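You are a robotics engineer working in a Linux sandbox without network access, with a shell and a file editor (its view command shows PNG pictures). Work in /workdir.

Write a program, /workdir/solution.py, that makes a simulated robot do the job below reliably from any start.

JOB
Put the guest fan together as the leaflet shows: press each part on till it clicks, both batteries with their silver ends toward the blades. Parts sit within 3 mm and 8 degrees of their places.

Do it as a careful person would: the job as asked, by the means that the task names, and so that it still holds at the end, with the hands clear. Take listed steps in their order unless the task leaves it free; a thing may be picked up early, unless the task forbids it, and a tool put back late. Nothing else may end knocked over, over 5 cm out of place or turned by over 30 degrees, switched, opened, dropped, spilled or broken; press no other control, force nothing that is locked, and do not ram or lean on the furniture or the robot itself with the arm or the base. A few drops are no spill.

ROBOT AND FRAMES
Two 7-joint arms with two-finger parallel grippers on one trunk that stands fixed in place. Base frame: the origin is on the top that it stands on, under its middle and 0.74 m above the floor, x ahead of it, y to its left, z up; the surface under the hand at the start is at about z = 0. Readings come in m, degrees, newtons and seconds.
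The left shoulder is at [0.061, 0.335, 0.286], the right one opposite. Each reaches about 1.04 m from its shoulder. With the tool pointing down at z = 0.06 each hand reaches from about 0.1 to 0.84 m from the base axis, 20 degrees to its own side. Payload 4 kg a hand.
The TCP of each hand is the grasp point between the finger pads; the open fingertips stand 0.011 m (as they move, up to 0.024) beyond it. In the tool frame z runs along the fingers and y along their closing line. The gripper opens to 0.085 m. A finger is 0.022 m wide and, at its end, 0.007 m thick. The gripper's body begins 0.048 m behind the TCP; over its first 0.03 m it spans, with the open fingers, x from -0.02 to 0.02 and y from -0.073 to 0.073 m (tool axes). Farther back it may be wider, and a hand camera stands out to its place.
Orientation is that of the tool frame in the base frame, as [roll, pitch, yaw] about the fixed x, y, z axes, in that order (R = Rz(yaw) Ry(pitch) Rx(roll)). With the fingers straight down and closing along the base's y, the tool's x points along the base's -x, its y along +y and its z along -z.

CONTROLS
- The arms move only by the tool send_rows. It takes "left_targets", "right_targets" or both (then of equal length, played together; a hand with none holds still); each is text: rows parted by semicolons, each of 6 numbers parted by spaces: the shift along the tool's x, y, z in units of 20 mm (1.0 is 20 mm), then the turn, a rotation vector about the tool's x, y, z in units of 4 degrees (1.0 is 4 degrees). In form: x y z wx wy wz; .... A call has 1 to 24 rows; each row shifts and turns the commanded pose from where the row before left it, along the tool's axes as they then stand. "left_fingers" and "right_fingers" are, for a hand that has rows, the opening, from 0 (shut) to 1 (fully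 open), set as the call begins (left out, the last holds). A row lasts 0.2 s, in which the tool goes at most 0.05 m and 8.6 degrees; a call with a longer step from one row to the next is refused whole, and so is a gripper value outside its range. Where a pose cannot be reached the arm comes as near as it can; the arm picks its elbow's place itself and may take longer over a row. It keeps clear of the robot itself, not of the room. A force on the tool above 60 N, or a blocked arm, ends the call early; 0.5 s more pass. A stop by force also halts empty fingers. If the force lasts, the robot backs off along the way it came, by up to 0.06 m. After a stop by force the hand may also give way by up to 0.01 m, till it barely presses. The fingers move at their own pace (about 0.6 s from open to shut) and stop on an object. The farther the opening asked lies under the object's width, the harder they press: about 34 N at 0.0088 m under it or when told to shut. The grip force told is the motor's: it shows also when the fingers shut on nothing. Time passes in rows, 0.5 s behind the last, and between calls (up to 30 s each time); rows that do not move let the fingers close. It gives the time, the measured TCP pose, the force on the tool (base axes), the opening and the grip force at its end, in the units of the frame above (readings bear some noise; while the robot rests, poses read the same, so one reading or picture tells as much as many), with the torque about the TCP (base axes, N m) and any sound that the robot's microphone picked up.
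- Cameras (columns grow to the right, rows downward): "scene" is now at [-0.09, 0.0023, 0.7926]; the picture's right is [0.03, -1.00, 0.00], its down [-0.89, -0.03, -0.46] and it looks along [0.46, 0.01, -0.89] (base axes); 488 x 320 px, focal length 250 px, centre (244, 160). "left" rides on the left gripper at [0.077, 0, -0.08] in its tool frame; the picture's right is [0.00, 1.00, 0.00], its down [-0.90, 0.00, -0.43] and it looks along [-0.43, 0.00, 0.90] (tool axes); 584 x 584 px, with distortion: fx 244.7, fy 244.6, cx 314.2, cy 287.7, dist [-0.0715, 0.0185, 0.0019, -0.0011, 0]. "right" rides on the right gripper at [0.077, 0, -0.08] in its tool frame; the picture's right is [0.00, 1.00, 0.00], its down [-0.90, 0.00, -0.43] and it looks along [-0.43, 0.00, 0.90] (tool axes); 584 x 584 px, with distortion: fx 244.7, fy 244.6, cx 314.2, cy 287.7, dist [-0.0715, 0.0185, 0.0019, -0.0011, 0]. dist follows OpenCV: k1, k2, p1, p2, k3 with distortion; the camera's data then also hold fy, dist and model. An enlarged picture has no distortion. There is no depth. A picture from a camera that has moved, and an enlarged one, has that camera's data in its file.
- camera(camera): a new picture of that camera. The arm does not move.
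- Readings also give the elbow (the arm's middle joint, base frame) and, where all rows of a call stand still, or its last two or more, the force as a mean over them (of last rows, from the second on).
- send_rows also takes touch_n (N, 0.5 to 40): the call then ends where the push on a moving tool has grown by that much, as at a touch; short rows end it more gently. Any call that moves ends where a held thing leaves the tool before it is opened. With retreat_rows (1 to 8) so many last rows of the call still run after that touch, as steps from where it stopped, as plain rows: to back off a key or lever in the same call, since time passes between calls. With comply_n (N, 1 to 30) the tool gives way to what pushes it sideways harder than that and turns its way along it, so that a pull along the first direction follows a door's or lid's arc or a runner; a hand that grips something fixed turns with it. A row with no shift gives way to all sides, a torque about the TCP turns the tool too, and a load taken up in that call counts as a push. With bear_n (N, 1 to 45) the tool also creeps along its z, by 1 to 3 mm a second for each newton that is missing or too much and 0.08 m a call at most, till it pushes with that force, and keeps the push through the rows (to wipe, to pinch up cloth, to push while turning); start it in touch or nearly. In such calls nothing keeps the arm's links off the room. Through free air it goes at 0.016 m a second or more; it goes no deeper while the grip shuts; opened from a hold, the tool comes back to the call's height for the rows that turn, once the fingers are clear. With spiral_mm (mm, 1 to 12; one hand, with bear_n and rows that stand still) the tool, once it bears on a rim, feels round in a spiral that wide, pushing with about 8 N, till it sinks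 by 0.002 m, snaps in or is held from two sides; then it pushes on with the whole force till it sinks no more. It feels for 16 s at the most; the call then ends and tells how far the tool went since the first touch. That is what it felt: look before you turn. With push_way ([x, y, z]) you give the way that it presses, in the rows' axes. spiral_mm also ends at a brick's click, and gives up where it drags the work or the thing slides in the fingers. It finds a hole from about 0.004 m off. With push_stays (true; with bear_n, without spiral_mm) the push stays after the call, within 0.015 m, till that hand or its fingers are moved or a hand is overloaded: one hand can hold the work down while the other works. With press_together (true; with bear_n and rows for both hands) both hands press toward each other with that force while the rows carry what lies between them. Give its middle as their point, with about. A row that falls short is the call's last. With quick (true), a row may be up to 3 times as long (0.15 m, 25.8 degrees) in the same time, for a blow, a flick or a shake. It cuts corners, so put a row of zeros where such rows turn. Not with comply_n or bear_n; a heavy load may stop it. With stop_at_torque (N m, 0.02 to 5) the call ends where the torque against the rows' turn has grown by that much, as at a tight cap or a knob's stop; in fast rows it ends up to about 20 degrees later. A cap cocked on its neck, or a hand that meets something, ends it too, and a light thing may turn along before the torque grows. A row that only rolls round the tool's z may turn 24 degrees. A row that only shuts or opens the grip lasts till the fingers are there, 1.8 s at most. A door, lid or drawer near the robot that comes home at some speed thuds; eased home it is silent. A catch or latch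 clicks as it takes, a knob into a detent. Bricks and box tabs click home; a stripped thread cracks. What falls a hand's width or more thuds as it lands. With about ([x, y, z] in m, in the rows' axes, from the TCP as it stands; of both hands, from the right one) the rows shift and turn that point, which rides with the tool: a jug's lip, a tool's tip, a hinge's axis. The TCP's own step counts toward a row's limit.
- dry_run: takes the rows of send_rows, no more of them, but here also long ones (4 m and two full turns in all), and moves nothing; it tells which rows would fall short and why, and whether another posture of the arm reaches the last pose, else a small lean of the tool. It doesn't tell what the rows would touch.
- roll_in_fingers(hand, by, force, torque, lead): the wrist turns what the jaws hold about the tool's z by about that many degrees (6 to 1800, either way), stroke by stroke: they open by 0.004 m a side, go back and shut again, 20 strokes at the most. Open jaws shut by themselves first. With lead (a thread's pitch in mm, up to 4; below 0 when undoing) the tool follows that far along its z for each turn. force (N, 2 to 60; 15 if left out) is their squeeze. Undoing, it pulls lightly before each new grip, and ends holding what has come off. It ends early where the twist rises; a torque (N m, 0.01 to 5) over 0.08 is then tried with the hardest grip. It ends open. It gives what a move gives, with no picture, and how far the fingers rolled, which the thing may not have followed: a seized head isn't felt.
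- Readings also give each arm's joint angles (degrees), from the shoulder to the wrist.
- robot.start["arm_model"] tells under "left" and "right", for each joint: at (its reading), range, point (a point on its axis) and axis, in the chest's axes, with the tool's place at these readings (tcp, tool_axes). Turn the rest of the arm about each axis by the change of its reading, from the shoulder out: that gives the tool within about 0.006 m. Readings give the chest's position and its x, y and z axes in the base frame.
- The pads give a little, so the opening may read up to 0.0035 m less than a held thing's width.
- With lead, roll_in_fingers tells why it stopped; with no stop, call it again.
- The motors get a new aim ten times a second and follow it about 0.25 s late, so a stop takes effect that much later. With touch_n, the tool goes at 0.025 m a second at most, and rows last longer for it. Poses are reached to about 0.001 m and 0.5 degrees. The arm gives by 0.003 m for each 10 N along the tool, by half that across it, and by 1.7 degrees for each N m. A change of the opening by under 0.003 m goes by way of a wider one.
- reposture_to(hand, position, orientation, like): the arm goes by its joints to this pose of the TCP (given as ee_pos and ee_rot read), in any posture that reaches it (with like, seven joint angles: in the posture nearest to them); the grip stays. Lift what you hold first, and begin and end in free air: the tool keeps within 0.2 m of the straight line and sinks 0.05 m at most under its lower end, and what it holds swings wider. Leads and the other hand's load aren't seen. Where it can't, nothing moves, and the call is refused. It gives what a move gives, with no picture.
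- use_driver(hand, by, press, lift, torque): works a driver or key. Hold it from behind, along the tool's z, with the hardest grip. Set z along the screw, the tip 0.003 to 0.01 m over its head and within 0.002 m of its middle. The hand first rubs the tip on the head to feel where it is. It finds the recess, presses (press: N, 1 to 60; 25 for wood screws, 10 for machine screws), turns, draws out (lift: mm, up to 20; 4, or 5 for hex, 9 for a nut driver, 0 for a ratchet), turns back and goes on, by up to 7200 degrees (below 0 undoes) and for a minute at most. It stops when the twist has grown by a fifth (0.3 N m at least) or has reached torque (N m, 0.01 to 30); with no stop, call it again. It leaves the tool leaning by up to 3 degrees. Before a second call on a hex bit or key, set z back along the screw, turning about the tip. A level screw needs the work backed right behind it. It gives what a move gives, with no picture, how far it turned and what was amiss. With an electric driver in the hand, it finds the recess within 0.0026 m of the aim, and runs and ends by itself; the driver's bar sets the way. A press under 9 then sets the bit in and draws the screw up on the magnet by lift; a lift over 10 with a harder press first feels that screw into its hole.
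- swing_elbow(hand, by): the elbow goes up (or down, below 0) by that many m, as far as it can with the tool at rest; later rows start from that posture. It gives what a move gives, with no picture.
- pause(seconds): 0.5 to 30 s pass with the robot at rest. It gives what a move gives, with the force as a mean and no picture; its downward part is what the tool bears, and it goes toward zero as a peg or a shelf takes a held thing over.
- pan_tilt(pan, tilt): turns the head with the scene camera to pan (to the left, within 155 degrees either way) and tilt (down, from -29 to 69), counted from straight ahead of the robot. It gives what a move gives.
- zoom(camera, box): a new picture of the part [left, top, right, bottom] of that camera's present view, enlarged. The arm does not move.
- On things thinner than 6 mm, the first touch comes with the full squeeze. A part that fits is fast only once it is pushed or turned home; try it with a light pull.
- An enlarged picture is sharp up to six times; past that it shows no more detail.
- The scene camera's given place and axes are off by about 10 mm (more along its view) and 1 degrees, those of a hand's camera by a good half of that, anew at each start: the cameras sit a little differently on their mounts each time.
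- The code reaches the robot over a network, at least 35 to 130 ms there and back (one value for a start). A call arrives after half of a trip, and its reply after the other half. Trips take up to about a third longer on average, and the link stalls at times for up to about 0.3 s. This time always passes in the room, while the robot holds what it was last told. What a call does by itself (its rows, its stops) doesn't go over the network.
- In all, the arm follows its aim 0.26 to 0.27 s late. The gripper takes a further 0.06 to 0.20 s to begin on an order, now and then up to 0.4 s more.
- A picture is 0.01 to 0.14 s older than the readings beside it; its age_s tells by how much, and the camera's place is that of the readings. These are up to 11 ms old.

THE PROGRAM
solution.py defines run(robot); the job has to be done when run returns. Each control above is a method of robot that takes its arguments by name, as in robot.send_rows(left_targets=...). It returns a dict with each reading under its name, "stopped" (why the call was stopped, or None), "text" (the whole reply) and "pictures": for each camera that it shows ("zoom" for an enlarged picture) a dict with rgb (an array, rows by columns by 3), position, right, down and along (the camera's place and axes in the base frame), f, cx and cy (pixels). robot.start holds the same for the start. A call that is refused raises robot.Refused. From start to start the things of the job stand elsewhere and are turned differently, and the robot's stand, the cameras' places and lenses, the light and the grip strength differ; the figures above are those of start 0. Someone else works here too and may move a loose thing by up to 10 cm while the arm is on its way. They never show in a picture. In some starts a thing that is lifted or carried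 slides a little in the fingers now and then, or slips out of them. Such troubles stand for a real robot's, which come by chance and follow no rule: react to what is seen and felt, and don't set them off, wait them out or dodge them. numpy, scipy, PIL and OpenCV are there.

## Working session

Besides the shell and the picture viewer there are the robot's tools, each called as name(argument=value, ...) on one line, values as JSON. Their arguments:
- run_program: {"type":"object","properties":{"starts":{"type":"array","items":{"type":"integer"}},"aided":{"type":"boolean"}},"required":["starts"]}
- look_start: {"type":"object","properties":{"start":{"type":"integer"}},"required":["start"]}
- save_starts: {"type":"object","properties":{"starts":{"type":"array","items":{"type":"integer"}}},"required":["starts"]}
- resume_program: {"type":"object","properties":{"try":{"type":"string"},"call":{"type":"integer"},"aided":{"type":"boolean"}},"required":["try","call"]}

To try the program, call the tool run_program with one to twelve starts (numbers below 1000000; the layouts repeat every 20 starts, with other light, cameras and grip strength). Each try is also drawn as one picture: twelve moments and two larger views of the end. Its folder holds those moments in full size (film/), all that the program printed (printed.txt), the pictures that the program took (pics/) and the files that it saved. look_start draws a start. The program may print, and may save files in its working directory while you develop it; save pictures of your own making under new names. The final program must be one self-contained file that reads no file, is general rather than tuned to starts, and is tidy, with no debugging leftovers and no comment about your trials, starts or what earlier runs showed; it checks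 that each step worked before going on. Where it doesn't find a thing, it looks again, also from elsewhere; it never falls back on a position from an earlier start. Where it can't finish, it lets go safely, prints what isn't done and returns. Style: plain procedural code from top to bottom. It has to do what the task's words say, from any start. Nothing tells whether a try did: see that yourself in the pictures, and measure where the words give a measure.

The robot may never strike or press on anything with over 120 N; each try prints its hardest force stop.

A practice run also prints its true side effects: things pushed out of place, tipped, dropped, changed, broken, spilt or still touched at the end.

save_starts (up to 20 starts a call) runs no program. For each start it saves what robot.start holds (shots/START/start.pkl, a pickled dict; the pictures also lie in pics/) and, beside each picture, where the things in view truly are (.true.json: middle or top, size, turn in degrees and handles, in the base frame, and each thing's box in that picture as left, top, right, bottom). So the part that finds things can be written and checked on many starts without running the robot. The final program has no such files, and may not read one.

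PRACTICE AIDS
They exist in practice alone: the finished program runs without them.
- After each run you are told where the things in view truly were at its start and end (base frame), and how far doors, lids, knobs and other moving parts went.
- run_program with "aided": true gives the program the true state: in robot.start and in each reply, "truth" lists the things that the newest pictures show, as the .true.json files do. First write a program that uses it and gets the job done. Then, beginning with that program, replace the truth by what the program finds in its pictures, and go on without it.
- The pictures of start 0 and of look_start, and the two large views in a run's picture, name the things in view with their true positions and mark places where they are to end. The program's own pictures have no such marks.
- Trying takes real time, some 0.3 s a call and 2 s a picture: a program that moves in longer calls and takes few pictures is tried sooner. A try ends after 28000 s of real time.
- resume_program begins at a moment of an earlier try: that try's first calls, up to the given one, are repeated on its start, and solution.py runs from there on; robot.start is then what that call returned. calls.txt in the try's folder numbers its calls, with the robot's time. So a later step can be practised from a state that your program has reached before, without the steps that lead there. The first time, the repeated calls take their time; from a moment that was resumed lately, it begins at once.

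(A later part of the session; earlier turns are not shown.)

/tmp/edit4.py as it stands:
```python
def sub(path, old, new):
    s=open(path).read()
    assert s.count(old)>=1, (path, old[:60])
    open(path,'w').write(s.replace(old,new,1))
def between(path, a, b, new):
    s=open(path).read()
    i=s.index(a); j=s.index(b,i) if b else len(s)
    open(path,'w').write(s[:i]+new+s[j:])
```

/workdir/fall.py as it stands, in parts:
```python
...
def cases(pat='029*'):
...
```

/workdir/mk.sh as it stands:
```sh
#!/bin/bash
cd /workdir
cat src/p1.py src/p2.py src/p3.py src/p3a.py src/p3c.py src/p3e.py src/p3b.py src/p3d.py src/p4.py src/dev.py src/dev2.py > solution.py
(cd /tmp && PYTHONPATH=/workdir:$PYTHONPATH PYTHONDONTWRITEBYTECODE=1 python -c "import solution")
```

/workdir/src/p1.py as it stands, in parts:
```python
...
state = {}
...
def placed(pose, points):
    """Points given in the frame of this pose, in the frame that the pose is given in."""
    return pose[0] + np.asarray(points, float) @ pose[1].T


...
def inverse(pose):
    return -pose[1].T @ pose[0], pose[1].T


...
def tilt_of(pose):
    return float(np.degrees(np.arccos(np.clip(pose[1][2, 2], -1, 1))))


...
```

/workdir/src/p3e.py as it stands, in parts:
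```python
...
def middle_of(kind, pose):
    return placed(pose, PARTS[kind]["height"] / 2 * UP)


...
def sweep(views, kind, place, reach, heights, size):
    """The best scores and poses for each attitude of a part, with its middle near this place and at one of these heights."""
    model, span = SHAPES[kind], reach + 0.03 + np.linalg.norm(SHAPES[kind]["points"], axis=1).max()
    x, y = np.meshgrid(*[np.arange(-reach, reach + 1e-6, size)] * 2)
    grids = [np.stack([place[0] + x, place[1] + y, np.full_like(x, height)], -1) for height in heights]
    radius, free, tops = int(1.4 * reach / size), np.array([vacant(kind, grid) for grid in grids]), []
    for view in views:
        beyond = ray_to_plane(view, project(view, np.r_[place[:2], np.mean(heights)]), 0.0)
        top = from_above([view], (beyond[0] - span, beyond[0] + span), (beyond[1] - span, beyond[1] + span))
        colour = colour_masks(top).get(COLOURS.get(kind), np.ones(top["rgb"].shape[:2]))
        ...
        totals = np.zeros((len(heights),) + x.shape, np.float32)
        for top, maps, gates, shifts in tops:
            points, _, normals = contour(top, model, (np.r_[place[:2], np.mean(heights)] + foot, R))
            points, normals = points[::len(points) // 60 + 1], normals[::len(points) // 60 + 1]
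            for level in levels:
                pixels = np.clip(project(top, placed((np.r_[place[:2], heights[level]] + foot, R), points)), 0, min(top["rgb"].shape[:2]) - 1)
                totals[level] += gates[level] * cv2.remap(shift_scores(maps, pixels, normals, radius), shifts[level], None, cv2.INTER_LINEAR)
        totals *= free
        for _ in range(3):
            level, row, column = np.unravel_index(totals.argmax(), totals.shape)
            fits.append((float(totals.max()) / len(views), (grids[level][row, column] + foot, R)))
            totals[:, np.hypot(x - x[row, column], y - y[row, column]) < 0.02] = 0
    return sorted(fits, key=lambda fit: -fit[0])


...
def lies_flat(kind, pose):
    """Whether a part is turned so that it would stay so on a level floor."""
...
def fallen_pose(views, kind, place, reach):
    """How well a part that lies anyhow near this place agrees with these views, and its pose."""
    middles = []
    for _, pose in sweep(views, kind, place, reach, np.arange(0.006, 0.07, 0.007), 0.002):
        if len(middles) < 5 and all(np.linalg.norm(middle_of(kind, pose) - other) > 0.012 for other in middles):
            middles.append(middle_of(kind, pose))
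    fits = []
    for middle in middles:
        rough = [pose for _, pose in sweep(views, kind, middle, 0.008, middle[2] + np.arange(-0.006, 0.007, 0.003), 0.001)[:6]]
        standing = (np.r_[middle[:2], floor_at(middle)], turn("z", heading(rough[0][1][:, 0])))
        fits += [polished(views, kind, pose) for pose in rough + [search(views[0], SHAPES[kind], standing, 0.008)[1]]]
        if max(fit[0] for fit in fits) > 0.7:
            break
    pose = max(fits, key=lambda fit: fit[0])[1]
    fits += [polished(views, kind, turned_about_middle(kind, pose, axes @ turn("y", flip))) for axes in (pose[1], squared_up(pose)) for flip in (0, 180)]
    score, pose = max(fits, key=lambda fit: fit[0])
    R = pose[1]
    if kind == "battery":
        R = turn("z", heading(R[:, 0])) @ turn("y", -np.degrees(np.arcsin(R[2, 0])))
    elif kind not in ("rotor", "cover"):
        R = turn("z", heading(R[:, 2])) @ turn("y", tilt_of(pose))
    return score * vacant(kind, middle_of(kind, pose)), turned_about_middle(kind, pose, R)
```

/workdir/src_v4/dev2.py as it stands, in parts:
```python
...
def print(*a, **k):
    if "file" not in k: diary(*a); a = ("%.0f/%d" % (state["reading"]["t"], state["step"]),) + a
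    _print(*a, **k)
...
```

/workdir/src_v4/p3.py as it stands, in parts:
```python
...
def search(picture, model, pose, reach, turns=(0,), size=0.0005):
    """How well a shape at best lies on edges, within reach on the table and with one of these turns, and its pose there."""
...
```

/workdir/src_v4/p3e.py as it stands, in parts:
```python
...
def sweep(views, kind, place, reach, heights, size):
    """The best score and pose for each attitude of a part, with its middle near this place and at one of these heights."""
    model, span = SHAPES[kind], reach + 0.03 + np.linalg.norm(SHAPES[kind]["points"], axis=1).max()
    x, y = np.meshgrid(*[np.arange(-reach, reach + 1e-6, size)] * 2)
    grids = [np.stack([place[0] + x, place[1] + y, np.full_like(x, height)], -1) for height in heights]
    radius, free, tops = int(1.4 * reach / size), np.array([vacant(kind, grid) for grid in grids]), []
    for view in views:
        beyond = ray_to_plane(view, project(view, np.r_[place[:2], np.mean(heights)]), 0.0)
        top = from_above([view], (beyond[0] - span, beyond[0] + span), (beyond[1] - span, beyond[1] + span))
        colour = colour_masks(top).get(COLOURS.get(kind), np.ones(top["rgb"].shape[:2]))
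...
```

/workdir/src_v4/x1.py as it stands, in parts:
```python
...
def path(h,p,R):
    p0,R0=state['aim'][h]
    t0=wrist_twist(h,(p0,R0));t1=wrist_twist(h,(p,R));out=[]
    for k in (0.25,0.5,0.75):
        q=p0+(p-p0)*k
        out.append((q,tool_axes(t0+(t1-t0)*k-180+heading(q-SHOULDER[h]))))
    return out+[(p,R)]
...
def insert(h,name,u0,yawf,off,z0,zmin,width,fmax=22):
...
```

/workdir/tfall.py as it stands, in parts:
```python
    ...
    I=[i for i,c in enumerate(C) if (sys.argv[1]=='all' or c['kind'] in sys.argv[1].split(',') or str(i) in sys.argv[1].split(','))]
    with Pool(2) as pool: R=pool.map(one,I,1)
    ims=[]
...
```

```bash
cd /workdir && cat > /tmp/v2.py <<'E'
import sys; sys.path.insert(0,'/workdir')
from fall import *
C=cases('041_start168')
for i in (1,2,32):
    c=C[i];r=c['views'][0];t=c['truth']
    state.update(things=r['things'],body=r['body'],step=r['step'],held=None)
    F=sweep(c['views'],'motor',r['point'],0.05,np.arange(0.006,0.07,0.007),0.002)
    M=[]
    for s,p in F:
        m=middle_of('motor',p)
        if all(np.linalg.norm(m-o)>0.012 for o in M):
            M.append(m)
            if len(M)<14: print(i,round(s,3),(placed(inverse(r['body']),m)*1e3).round(),'d',(np.linalg.norm(m-t['centre'])*1e3).round(), round(tilt_of(p)))
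    print('true',(placed(inverse(r['body']),t['centre'])*1e3).round(), [(round(s,3),round(tilt_of(p))) for s,p in F if np.linalg.norm(middle_of('motor',p)-t['centre'])<0.006][:4])
E
python /tmp/v2.py; sed -n '/^def edge_maps/,/^def search/p' src/p3.py
```

```text
1 0.549 [109.  -0.  13.] d 36.0 135
1 0.492 [111.  38.  13.] d 3.0 112
1 0.486 [148.  13.  41.] d 52.0 135
1 0.476 [74. 13. 20.] d 44.0 112
1 0.476 [133.   4.  13.] d 38.0 135
1 0.467 [139.  13.  20.] d 37.0 90
1 0.446 [148.  18.  27.] d 43.0 45
1 0.446 [58. 31. 34.] d 58.0 68
1 0.442 [118.  35.  27.] d 17.0 45
1 0.432 [133.  33.  41.] d 36.0 68
1 0.429 [63. 44. 48.] d 61.0 135
1 0.418 [68. 24. 34.] d 50.0 90
1 0.414 [85.  8. 20.] d 39.0 90
true [111.  35.  12.] [(0.492, 112), (0.489, 135), (0.476, 135), (0.468, 135)]
2 0.589 [72. -1. 13.] d 53.0 135
2 0.561 [109.  -2.  13.] d 37.0 135
2 0.547 [106.  41.  13.] d 8.0 135
2 0.515 [ 33. -16.  13.] d 94.0 135
2 0.507 [68. 10. 20.] d 51.0 90
2 0.48 [39. -6. 20.] d 83.0 135
2 0.476 [138.   5.  13.] d 40.0 112
2 0.458 [148.   8.  20.] d 46.0 135
2 0.452 [ 29. -26.  27.] d 104.0 68
2 0.45 [41. 13. 13.] d 74.0 90
2 0.447 [78.  7. 27.] d 46.0 45
2 0.446 [145.   7.  34.] d 50.0 45
2 0.432 [67. 36. 69.] d 72.0 45
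true [111.  35.  12.] [(0.537, 135), (0.5, 112), (0.496, 112), (0.483, 90)]
32 0.547 [109.  -1.  13.] d 37.0 135
32 0.492 [138.  10.  13.] d 36.0 112
32 0.488 [111.  39.  13.] d 4.0 112
32 0.484 [74. 14. 20.] d 44.0 112
32 0.48 [144.   9.  41.] d 51.0 135
32 0.469 [104.   7.  20.] d 30.0 45
32 0.468 [132.  -3.  13.] d 43.0 90
32 0.465 [148.  12.  27.] d 45.0 135
32 0.444 [59. 29. 34.] d 57.0 68
32 0.443 [121.  22.  13.] d 17.0 68
32 0.436 [120.  35.  27.] d 17.0 45
32 0.429 [128.  12.  20.] d 29.0 45
32 0.422 [145.  22.  41.] d 46.0 90
true [112.  35.  12.] [(0.488, 112), (0.478, 135), (0.474, 135), (0.472, 112)]
def edge_maps(picture, tensor):
    """How clear an edge is at each pixel, for each of twelve directions."""
    return [edge_strength(picture, tensor, towards(angle).astype(np.float32)) for angle in range(0, 180, 15)]


def shift_scores(maps, pixels, normals, radius):
    """For each shift within radius, how well these points lie on edges. The maps have a border of that radius."""
    total = np.zeros((2 * radius + 1, 2 * radius + 1), np.float32)
    bins = np.round(np.degrees(np.arctan2(normals[:, 1], normals[:, 0])) / 15).astype(int) % 12
    for (column, row), k in zip(np.round(pixels).astype(int).tolist(), bins.tolist()):
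        total += maps[k][row:row + 2 * radius + 1, column:column + 2 * radius + 1]
    return total / max(len(pixels), 20)


def search(picture, model, pose, reach, turns=(0,), size=0.0005):
```

```bash
cd /workdir && python - <<'E'
exec(open('/tmp/edit4.py').read())
sub('src/p3e.py','''        for _ in range(3):
            level, row, column = np.unravel_index(totals.argmax(), totals.shape)
            fits.append((float(totals.max()) / len(views), (grids[level][row, column] + foot, R)))
            totals[:, np.hypot(x - x[row, column], y - y[row, column]) < 0.02] = 0
''','''        level, row, column = np.unravel_index(totals.argmax(), totals.shape)
        fits.append((float(totals.max()) / len(views), (grids[level][row, column] + foot, R)))
''')
sub('src/p3e.py','"""The best scores and poses for each attitude of a part,','"""The best score and pose for each attitude of a part,')
sub('src/p3e.py','len(middles) < 5','len(middles) < 3')
sub('src/p3e.py','''        rough = [pose for _, pose in sweep(views, kind, middle, 0.008, middle[2] + np.arange(-0.006, 0.007, 0.003), 0.001)[:6]]
''','''        rough = [pose for _, pose in sweep(views, kind, middle, 0.01, middle[2] + np.arange(-0.006, 0.007, 0.003), 0.001)]
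        rough = rough[:5] + [pose for pose in rough[5:] if lies_flat(kind, pose)][:4]
''')
E
./mk.sh && export OMP_NUM_THREADS=1 && time python tfall.py 0,1,2,3,4,5,6,7,8,11,16,21,22,27,28,32,33,34,35,37 '041_start168'
```

```text
37 cover a0.84 d1.3 z-0.1 t1/0; 35 guard a0.78 d0.7 z-0.2 t1/0; 0 motor a0.72 d1.4 z-0.3 t0/0; 1 motor a0.67 d0.8 z-0.1 t90/91; 2 motor a0.00 d53.8 z-1.7 t137/91; 3 motor a0.37 d51.3 z6.0 t86/91; 4 motor a0.42 NONE t141; 5 motor a0.33 NONE t101; 6 motor a0.65 d0.7 z-0.0 t89/91; 7 motor a0.36 d56.1 z0.3 t136/91; 8 motor a0.37 d67.9 z-0.5 t137/91; 11 motor a0.62 d1.0 z0.2 t90/91; 16 motor a0.64 d1.0 z0.1 t89/91; 21 motor a0.66 d1.1 z0.2 t90/91; 22 motor a0.59 d1.0 z0.1 t89/91; 27 motor a0.65 d1.1 z0.2 t90/91; 28 motor a0.37 d52.2 z1.5 t96/91; 32 motor a0.63 d1.0 z0.1 t89/91; 33 motor a0.74 d0.6 z-0.9 t0/0; 34 rotor a0.79 d1.9 z0.3 t0/0; 
real	1m3.959s
user	1m55.887s
sys	0m1.654s
```

```bash
cd /workdir && export OMP_NUM_THREADS=1 && python - <<'E'
from fall import *
for p in ('029*','03[0-7]*','038*','039*','040*','041*'):
    print(p,len(cases(p)))
E
time python tfall.py all '029*,039*,040*,041_start16[1-7],041_start169,041_start17*' > /tmp/tf.txt; tr ';' '\n' < /tmp/tf.txt | awk '{print}' | python -c "
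import sys,re
for l in sys.stdin:
    m=re.search(r'a([\d.]+) (NONE|d([\d.]+))',l)
    if not m: continue
    a=float(m[1]); d=float(m[3]) if m[3] else 999
    t=re.search(r't(\d+)/(\d+)',l)
    if (a>0.42 and d>4) or (d<45 and a<0.55) or (t and d<=4 and abs(int(t[1])-int(t[2]))>12): print(l.strip(),end='; ')
"
```

```text
029* 37
03[0-7]* 79
038* 23
039* 5
040* 25
041* 109
Still running in the background as job /tmp/bash_jobs.1000/6d72b2173fc7 (pid 7602).
```

```bash
cd /tmp/bash_jobs.1000/6d72b2173fc7 && ls; cat rc stdout stderr 2>/dev/null; ps aux | grep tfall | head -5
```

```text
pid
stderr
stdout
waiter
029* 37
03[0-7]* 79
038* 23
039* 5
040* 25
041* 109
agent     7636  0.0  0.0   4320  2652 ?        S    01:44   0:00 grep tfall
```

```bash
kill -- -$(cat /tmp/bash_jobs.1000/6d72b2173fc7/pid); sleep 1; pkill -f tfall.py; free -m; cd /workdir && cat > /tmp/v3.py <<'E'
import sys; sys.path.insert(0,'/workdir')
from fall import *
import resource,tracemalloc
C=cases('041_start164')+cases('041_start161')
seen=set()
for c in C:
    k=c['kind']
    if k in seen: continue
    seen.add(k)
    r=c['views'][0]
    state.update(things=r['things'],body=r['body'],step=r['step'],held=None)
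    tracemalloc.start();t0=time.time()
    a,p=fallen_pose(c['views'],k,r['point'],0.05)
    print(k,round(a,2),round(time.time()-t0,1),'peak MB',tracemalloc.get_traced_memory()[1]>>20,'rss',resource.getrusage(0).ru_maxrss>>10)
    tracemalloc.stop()
E
OMP_NUM_THREADS=1 python /tmp/v3.py
```

```text
               total        used        free      shared  buff/cache   available
Mem:            3987         352        3685          13         146        3635
Swap:              0           0           0
motor 0.69 5.3 peak MB 77 rss 281
rotor 0.71 8.5 peak MB 64 rss 308
rotor cap 0.81 3.2 peak MB 51 rss 347
cover 0.89 17.2 peak MB 58 rss 390
guard 0.8 3.3 peak MB 67 rss 442
battery 0.65 12.5 peak MB 48 rss 483
switch cap 0.84 3.3 peak MB 45 rss 513
```

```bash
cd /workdir && sed -i 's/with Pool(2) as pool/with Pool(2,maxtasksperchild=3) as pool/' tfall.py && cat > /tmp/flt.py <<'E'
import sys,re
n=0
for l in sys.stdin.read().split(';'):
    m=re.search(r'a([\d.]+) (NONE|d([\d.]+))',l)
    if not m: continue
    n+=1
    a=float(m[1]); d=float(m[3]) if m[3] else 999
    t=re.search(r't(\d+)/(\d+)',l)
    if (a>0.42 and d>4) or (d<45 and a<0.55) or (t and d<=4 and abs(int(t[1])-int(t[2]))>12): print(l.strip(),end='; ')
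print('of',n)
E
mkdir -p /tmp/reg && cp solution.py tfall.py fall.py tv.py devutil.py /tmp/reg/ && ln -sfn /workdir/runs /tmp/reg/runs && head -20 tv.py; sed -n '/^def make_shapes/,/^SHAPES/p' src/p3.py | head -80; grep -n '"cover"' src/p3.py
```

```text
import glob,sys,time
from lg import load,sheet
import os
src=''.join(open('src/%s.py'%n).read() for n in ('p1','p2','p3','p3a','p3c','p3e','p3b','p3d','p4') if os.path.exists('src/%s.py'%n))
exec(compile(src,'src','exec'))
_a=open('src/aid.py').read()
exec(_a[_a.index('NAMES ='):_a.index('def floor_at')])
np.set_printoptions(precision=2,suppress=True,linewidth=200)
RUNS=['017_start42']+['022_start%d'%s for s in (40,45,47,49,51,52)]
def logs(tag,runs=RUNS):
    return [load(f) for r in runs for f in sorted(glob.glob('runs/%s/log*_%s.pkl'%(r,tag)))]
def truth_of(r,kind,near):
    L=[t for t in true_things(r['truth'] or []) if t['kind']==kind]
    return min(L,key=lambda t:np.linalg.norm(t['pose'][0]-near)) if L else None
def overlay(r,model,pose,col=(255,255,0),im=None,gain=1.6):
    if im is None: im=np.clip(r["rgb"].astype(float)*gain,0,255).astype(np.uint8)
    for p in contour(r,model,pose)[1]: cv2.circle(im,tuple(np.round(p*4).astype(int)),4,col,-1,cv2.LINE_AA,2)
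    return im
def fingers(r):
    r['in_front']=[(r['tool'],finger_planes(r['opening']))]
114:    "cover": shape(COVER_SOLIDS, [bar(x, 0.8, 9, 17.7) for x in range(-12, 13, 4)], 1.2),
131:    "cover": outline(slab(-62, 62, 14.5, 18, 1), bar(0, 55, 5, 18)),
```

```bash
cd /workdir && cp lg.py /tmp/reg/ && cp -r src /tmp/reg/ && (cd /tmp/reg && OMP_NUM_THREADS=1 nohup sh -c "python tfall.py all '029*,039*,040*,041_start16[1-7],041_start169,041_start17*' | python /tmp/flt.py" > /tmp/tf.txt 2>&1 &) ; sed -n 1,150p src/p3.py
```

```text
# ---------------------------------------------------------------- shapes

def circle(radius, height, count=48):
    angles = np.arange(count) * 2 * np.pi / count
    return np.c_[radius * np.cos(angles), radius * np.sin(angles), np.full(count, float(height))]


def lathe(*profile, count=48):
    """The corners of a round solid with this outline of (radius, height)."""
    return np.concatenate([circle(radius, height, count) for radius, height in profile])


def slab(x0, x1, half_width, height, radius):
    """The corners of a level rectangle that is rounded by radius."""
    centres = [(x1 - radius, half_width - radius), (x0 + radius, half_width - radius),
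               (x0 + radius, radius - half_width), (x1 - radius, radius - half_width)]
    return np.array([[x, y, height] + radius * towards(90 * i + angle)
                     for i, (x, y) in enumerate(centres) for angle in (0, 22.5, 45, 67.5, 90)])


def along_edges(starts, ends, spacing):
    """Points along these edges, their directions and the number of each one's edge."""
    lengths = np.linalg.norm(ends - starts, axis=1)
    counts = np.maximum(1, np.round(lengths / spacing)).astype(int)
    edge = np.repeat(np.arange(len(starts)), counts)
    share = (np.arange(len(edge)) - np.repeat(np.cumsum(counts) - counts, counts) + 0.5) / counts[edge]
    return starts[edge] + share[:, None] * (ends - starts)[edge], ((ends - starts) / lengths[:, None])[edge], edge


def outline(*loops):
    """Points in m along closed lines given in mm."""
    return np.concatenate([along_edges(corners, np.roll(corners, -1, axis=0), 2.0)[0] for corners in loops]) / 1000


def shape(solids, lines=(), spacing=1.0):
    """The edges of convex solids and of closed lines drawn on them, all given in mm."""
    rows, planes = [], []
    for corners in solids:
        hull = ConvexHull(corners)
        planes.append(np.unique(hull.equations.round(6), axis=0) * [1, 1, 1, 0.001])
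        face, side = np.nonzero(hull.neighbors > np.arange(len(hull.neighbors))[:, None])
        one, other = hull.equations[face, :3], hull.equations[hull.neighbors[face, side], :3]
        bend = (one * other).sum(1)
        bent = bend < 0.99999
        points, ways, edge = along_edges(corners[hull.simplices[face, (side + 1) % 3]][bent],
                                         corners[hull.simplices[face, (side + 2) % 3]][bent], spacing)
        rows.append(np.c_[points / 1000, ways, one[bent][edge], other[bent][edge], bend[bent][edge] < 0.88])
    for corners in lines:
        points, ways, _ = along_edges(corners, np.roll(corners, -1, axis=0), spacing)
        facing = -1 if corners[0, 2] < 0 else 1
        rows.append(np.c_[points / 1000, ways, np.tile([0, 0, facing, 0, 0, facing, 1], (len(points), 1))])
    rows = np.concatenate(rows)
    return dict(points=rows[:, :3], ways=rows[:, 3:6], faces=rows[:, 6:12].reshape(-1, 2, 3), sharp=rows[:, 12] > 0, planes=planes)


def joined(*pieces):
    """One shape from pairs of a shape and the place of its foot."""
    whole = {key: np.concatenate([piece[key] for piece, _ in pieces]) for key in ("ways", "faces", "sharp")}
    whole["points"] = np.concatenate([piece["points"] + foot for piece, foot in pieces])
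    whole["planes"] = [np.c_[planes[:, :3], planes[:, 3] - planes[:, :3] @ foot] for piece, foot in pieces for planes in piece["planes"]]
    return whole


def rounded(radius, low, high, fillet):
    """The outline of a cylinder with rounded edges."""
    corner = [(radius - fillet + fillet * np.sin(a), fillet - fillet * np.cos(a)) for a in np.radians([0, 22.5, 45, 67.5, 90])]
    return [(r, low + h) for r, h in corner] + [(r, high - h) for r, h in corner]


def block(x0, x1, y0, y1, z0, z1):
    return np.array([[x, y, z] for x in (x0, x1) for y in (y0, y1) for z in (z0, z1)], float)


def bar(x, half_length, half_width, height):
    return np.array([[x + a * half_length, b * half_width, height] for a, b in ((-1, -1), (1, -1), (1, 1), (-1, 1))], float)


def lying(corners):
    """A round solid of a battery's thickness, laid along x."""
    return corners[:, [2, 1, 0]] + [0, 0, 7]


def blade(angle):
    half = [(11, 5.8), (31.4, 11.6), (35.5, 11.5), (40.3, 8), (43.3, 3.5), (44, 0.1)]
    corners = [(x, side * y, 5 + 0.255 * side * y - depth) for x, y in half for side in (1, -1) for depth in (0, 1.2)]
    return np.array(corners) @ turn("z", angle).T


def handle():
    layers = [(3, 0), (0.9, 0.9), (0, 3), (0, 9), (0.23, 10.15), (0.88, 11.12), (1.85, 11.77), (3, 12)]
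    return np.concatenate([slab(45, 196.9 - inset, 14.7 - inset, height, 4 - inset) for inset, height in layers])


def cross_mark(middle):
    arm = np.array([[3.55, -1.2, 0], [3.55, 1.2, 0], [1.2, 1.2, 0]])
    return np.concatenate([arm @ turn("z", angle).T for angle in (0, 90, 180, 270)]) + middle * 1000


COVER_SOLIDS = [block(-61.7, 61.7, -14.3, 14.3, 12.3, 17.1)] + [block(-61.85, 61.85, 11.5 * side, 14.45 * side, 0, 16.95) for side in (1, -1)]
SOCKET = [circle(4.3, -0.01, 24), circle(3.3, -0.01, 24)]
BAY_SOLIDS = [lathe((2.75, 12), (2.75, 17.5), (1.8, 18.7), count=16) + [64, 0, 0]] \
    + [block(x - 2.6, x + 2.6, -5, 5, 12, 23.5) for x in (77.55, 134.55, 191.55)] \
    + [block(x - 2.9, x + 2.9, 7.4 * side, 10.3 * side, 12, 19.7) for x in (88.9, 123.2, 145.9, 180.2) for side in (1, -1)]
SHAPES = {
    "motor": shape([lathe(*rounded(11.95, 0, 17.9, 1.1)), lathe((1.95, 17.9), (1.95, 28.3), (1, 30))], [circle(11, 18.1)], 0.8),
    "rotor": shape([lathe((12, 0), (12, 16.1), (11.35, 16.9)), lathe((2.9, 16.9), (2.9, 21), (1.6, 22))]
                   + [blade(angle) for angle in range(0, 360, 72)], spacing=1.5),
    "rotor cap": shape([lathe((10.5, 0), (10.5, 9.05), (8.5, 11.1))], SOCKET),
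    "guard": shape([lathe((56, 0), (56, 13), (53.1, 16.1)), lathe((17.5, 16.1), (17.5, 31.4), (16.8, 32.5))], [circle(49, 16.3)], 2.5),
    "battery": shape([lying(lathe((6.6, -23.7), (7, -23.3), (7, -10.2))), lying(lathe((7, -10.2), (7, 24.7), (6.5, 25.2))),
                      lying(lathe((2.55, -25.2), (2.55, -23.7), count=16))]),
    "cover": shape(COVER_SOLIDS, [bar(x, 0.8, 9, 17.7) for x in range(-12, 13, 4)], 1.2),
    "switch cap": shape([lathe((7, 0), (7, 10.1), (4.7, 12.1))], SOCKET, 0.7),
    "body": shape([lathe((52.05, 0), (52.05, 24.5), (51, 26.1)), handle()] + BAY_SOLIDS,
                  [circle(49, 26.3)] + [cross_mark(middle) for middle in CROSSES] + [bar(x, 3, 0.95, 12.3) for x in (123.8, 180.8)], 1.6),
}
COVER_FROM_AFAR = shape(COVER_SOLIDS, spacing=2.0)
TRAY_SHAPE = shape([], [slab(-140, 140, 120, 10, 12), slab(-132, 132, 112, 8, 8)], 5.0)
LEAFLET_CORNERS = np.array([[np.tan(np.radians(LEAFLET_LEAN)) * z, y, z] for y, z in
                            ((-LEAFLET_HALF_WIDTH, 0), (LEAFLET_HALF_WIDTH, 0), (LEAFLET_HALF_WIDTH, LEAFLET_TOP), (-LEAFLET_HALF_WIDTH, LEAFLET_TOP))])
LEAFLET_SHAPE = shape([], [LEAFLET_CORNERS * 1000], 5.0)
# Points along the upper edges of each thing, for keeping the fingers and what they hold off it.
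FOOTPRINTS = {
    "motor": outline(circle(12, 18), circle(2, 30, 4)),
    "rotor": outline(circle(44, 8), circle(28, 8), circle(12, 17), circle(3, 22, 4)),
    "rotor cap": outline(circle(10.5, 11)),
    "guard": outline(circle(56, 14), circle(51, 16), circle(34, 16), circle(17.5, 32.5)),
    "battery": outline(slab(-25, 25, 7, 10, 1), bar(0, 25, 2, 14)),
    "cover": outline(slab(-62, 62, 14.5, 18, 1), bar(0, 55, 5, 18)),
    "switch cap": outline(circle(7, 12)),
    "body": np.r_[outline(circle(52, 26), circle(49, 26), circle(31, 1), circle(13, 1), slab(52, 197, 14.5, 12, 1)),
                  np.concatenate([solid[solid[:, 2] > 12] for solid in BAY_SOLIDS]) / 1000],
    "tray": outline(slab(-140, 140, 120, 12, 1), slab(-135, 135, 115, 12, 1)),
}


def fan_shape(step):
    """The body with the parts on it that change its outline, as it is before this step."""
    fitted = [(SHAPES[kind], np.array([along, 0, height])) for kind, along, height in STEPS[3:step]]
    return joined((SHAPES["body"], np.zeros(3)), *fitted)


def finger_planes(opening):
    """The convex solids of the two fingers and of the gripper's body, in the tool frame, with a little to spare."""
    tip, inner = 1000 * fingertip(opening) + 0.6, 500 * opening - 0.3
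    pad = [(12, inner, tip), (12, inner + 9, tip), (13, inner, tip - 40), (13, inner + 20, tip - 40), (12, inner + 17, tip - 8)]
    link = [(15, inner + 2, tip - 36), (15, inner + 30, tip - 30), (21, 10, -60), (21, 75, -60)]
    solids = [[(s * x, side * y, z) for x, y, z in piece for s in (1, -1)] for piece in (pad, link) for side in (1, -1)]
```

```bash
cd /workdir && cat runs/041_start164/printed.txt | head -20; grep -n "" runs/041_start164/calls.txt | awk -F' ' 'NR%40==0' | tail -15 | cut -c1-150; cat src/dev.py src/dev2.py
```

```text
96/0 Trying again: the motor is no longer where it was
211/1 INJECTED drop of rotor [ 43. -73.  43.]
211/1 Trying again: injected
373/2 INJECTED drop of rotor cap [ 34. -60.  50.]
373/2 Trying again: injected
468/3 INJECTED drop of guard [ 0. -0. 32.]
468/3 Trying again: injected
612/6 INJECTED drop of cover [295. -81.  63.]
612/6 Trying again: injected
648/6 Trying again: there is no way to grip the cover
693/6 Trying again: there is no way to grip the cover
738/6 Trying again: there is no way to grip the cover
782/6 Trying again: there is no way to grip the cover
827/6 Trying again: there is no way to grip the cover
871/6 Trying again: there is no way to grip the cover
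916/6 Trying again: there is no way to grip the cover
960/6 Trying again: there is no way to grip the cover
1004/6 Trying again: there is no way to grip the cover
1048/6 Trying again: there is no way to grip the cover
1094/6 Trying again: there is no way to grip the cover
280:280 386.6 s zoom
320:320 437.2 s send_rows
360:360 482.8 s zoom
400:400 531.3 s send_rows
440:440 589.4 s send_rows
480:480 640.7 s send_rows
520:520 713.5 s zoom
560:560 771.6 s zoom
600:600 846.8 s zoom
640:640 904.9 s send_rows
680:680 979.8 s camera
720:720 1033.9 s send_rows
760:760 1115.6 s pan_tilt
800:800 1162.6 s zoom
840:840 1251.1 s reposture_to


import pickle
LOG = []
def note(*a):
    print("  %.0f" % state["reading"]["t"], *a)
def log(tag, picture, **more):
    rec = {k: v for k, v in picture.items() if k not in ("rgb", "cache")}
    rec.update(png=cv2.imencode(".png", picture["rgb"][:, :, ::-1])[1], tag=tag, t=state["reading"]["t"], step=state["step"],
               truth=state.get("truth"), body=state["body"], **more)
    if state["held"]: rec["held"] = dict(state["held"])
    with open("log%03d_%s.pkl" % (len(LOG), tag), "wb") as f: pickle.dump(rec, f)
    LOG.append(tag)
_call = call
def call(control, **arguments):
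    reply = _call(control, **arguments)
    if "truth" in reply and control in ("camera", "zoom"): state["truth"] = reply["truth"]
    if "left_elbow" in reply:
        for h in HANDS:
            e = reply[h + "_elbow"]
            if (e[2] < 0.3 or abs(e[1]) > 0.5) and not state.get("warned" + h) == state["step"]:
                state["warned" + h] = state["step"]; note("ELBOW", h, e, round(wrist_twist(h, measured(h))))
    for l in reply["text"].splitlines():
        if "reach" in l and control != "swing_elbow": note("TEXT", control, l[:420], [(measured(h)[0] * 1e3).round().tolist() for h in HANDS])
        if l.startswith("heard") and l.strip() != "heard: snap": note(l, reply["text"].count("heard"))
    return reply


NAMES = {"fan motor": "motor", "five-blade rotor": "rotor", "rotor cap": "rotor cap", "fan guard": "guard", "blue battery": "battery",
         "battery cover": "cover", "switch cap": "switch cap", "fan body": "body"}
DIARY = open("diary.txt", "w")
def diary(*a):
    print("%.0f" % state["reading"]["t"], state["step"], *a, file=DIARY, flush=True)
def truth_near(kind, p):
    out = []
    for t in state.get("truth") or []:
        if NAMES.get(t["name"]) != kind: continue
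        u = towards(t["yaw"]); q = np.r_[t["centre"][:2], t["foot_top_z"][0]] - {"body": 0.0725, "rotor": 0.003}.get(kind, 0) * u
        out.append((np.linalg.norm(q - p), q, t))
    return min(out, key=lambda o: o[0])[1:] if out else (None, None)
def versus(kind, pose, axes=np.eye(3)):
    q, t = truth_near(kind, pose[0])
    return "" if t is None else "T%s yaw%.0f tilt%d" % ((axes.T @ (q - pose[0]) * 1e3).round(1), wrap(t["yaw"] - heading(pose[1][:, 0])), t["tilt"])
def log_found(kind, fits):
    diary("found", kind, [(round(a, 2), (q[0][:2] * 1e3).round().astype(int).tolist()) for a, q in sorted(fits, key=lambda f: -f[0])[:4]])
def log_fit(kind, agreement, pose):
    diary("fit", kind, np.round(agreement, 2), (pose[0] * 1e3).round(1), "yaw%.1f tilt%.1f" % (heading(pose[1][:, 0]), tilt_of(pose)), versus(kind, pose, pose[1] if kind == "body" else np.eye(3)))
def log_held(kind, agreement, pose, expected, tool):
    d = lambda q: np.r_[tool[1].T @ (q[0] - expected[0]) * 1e3, np.degrees(Rotation.from_matrix(tool[1].T @ q[1] @ expected[1].T @ tool[1]).as_rotvec())[1]].round(1)
    diary("held", kind, "%.2f" % agreement, d(pose), versus(kind, expected, tool[1]), "w%.1f" % (reading(state["held"]["hand"], "gripper_width") * 1e3))
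def log_survey():
    diary("survey", (state["body"][0] * 1e3).round(), [(t["kind"], (t["pose"][0] * 1e3).round().astype(int).tolist()) for t in state["things"]])
_note, _print, _press = note, print, press
def note(*a):
    diary(*a)
def print(*a, **k):
    if "file" not in k: diary(*a); a = ("%.0f/%d" % (state["reading"]["t"], state["step"]),) + a
    _print(*a, **k)
TRACE = []
def trace(hand, h):
    f = state["body"][1].T @ reading(hand, "wrist_force")
    TRACE.append("%.1f:%.0f,%.0f,%.0f%s" % (h * 1e3, *f, "*" * clicked()))
def press(hand, force, above_seat):
    TRACE.clear(); r = _press(hand, force, above_seat); diary("pressed", r, hand, " ".join(TRACE)); return r
np.set_printoptions(suppress=True)
_settle = settle
def settle(hand, pose, **k):
    try:
        return _settle(hand, pose, **k)
    except Trouble:
        diary("unsettled", hand, "off", ((pose[0] - measured(hand)[0]) * 1e3).round(1), "rot", np.degrees(Rotation.from_matrix(pose[1] @ measured(hand)[1].T).as_rotvec()).round(1),
              "F", reading(hand, "wrist_force"), "q", reading(hand, "joint angles"), "post %.0f" % (post_gap(pose) * 1e3), "z", pose[1][:, 2].round(2), "x", pose[1][:, 0].round(2))
        raise
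```

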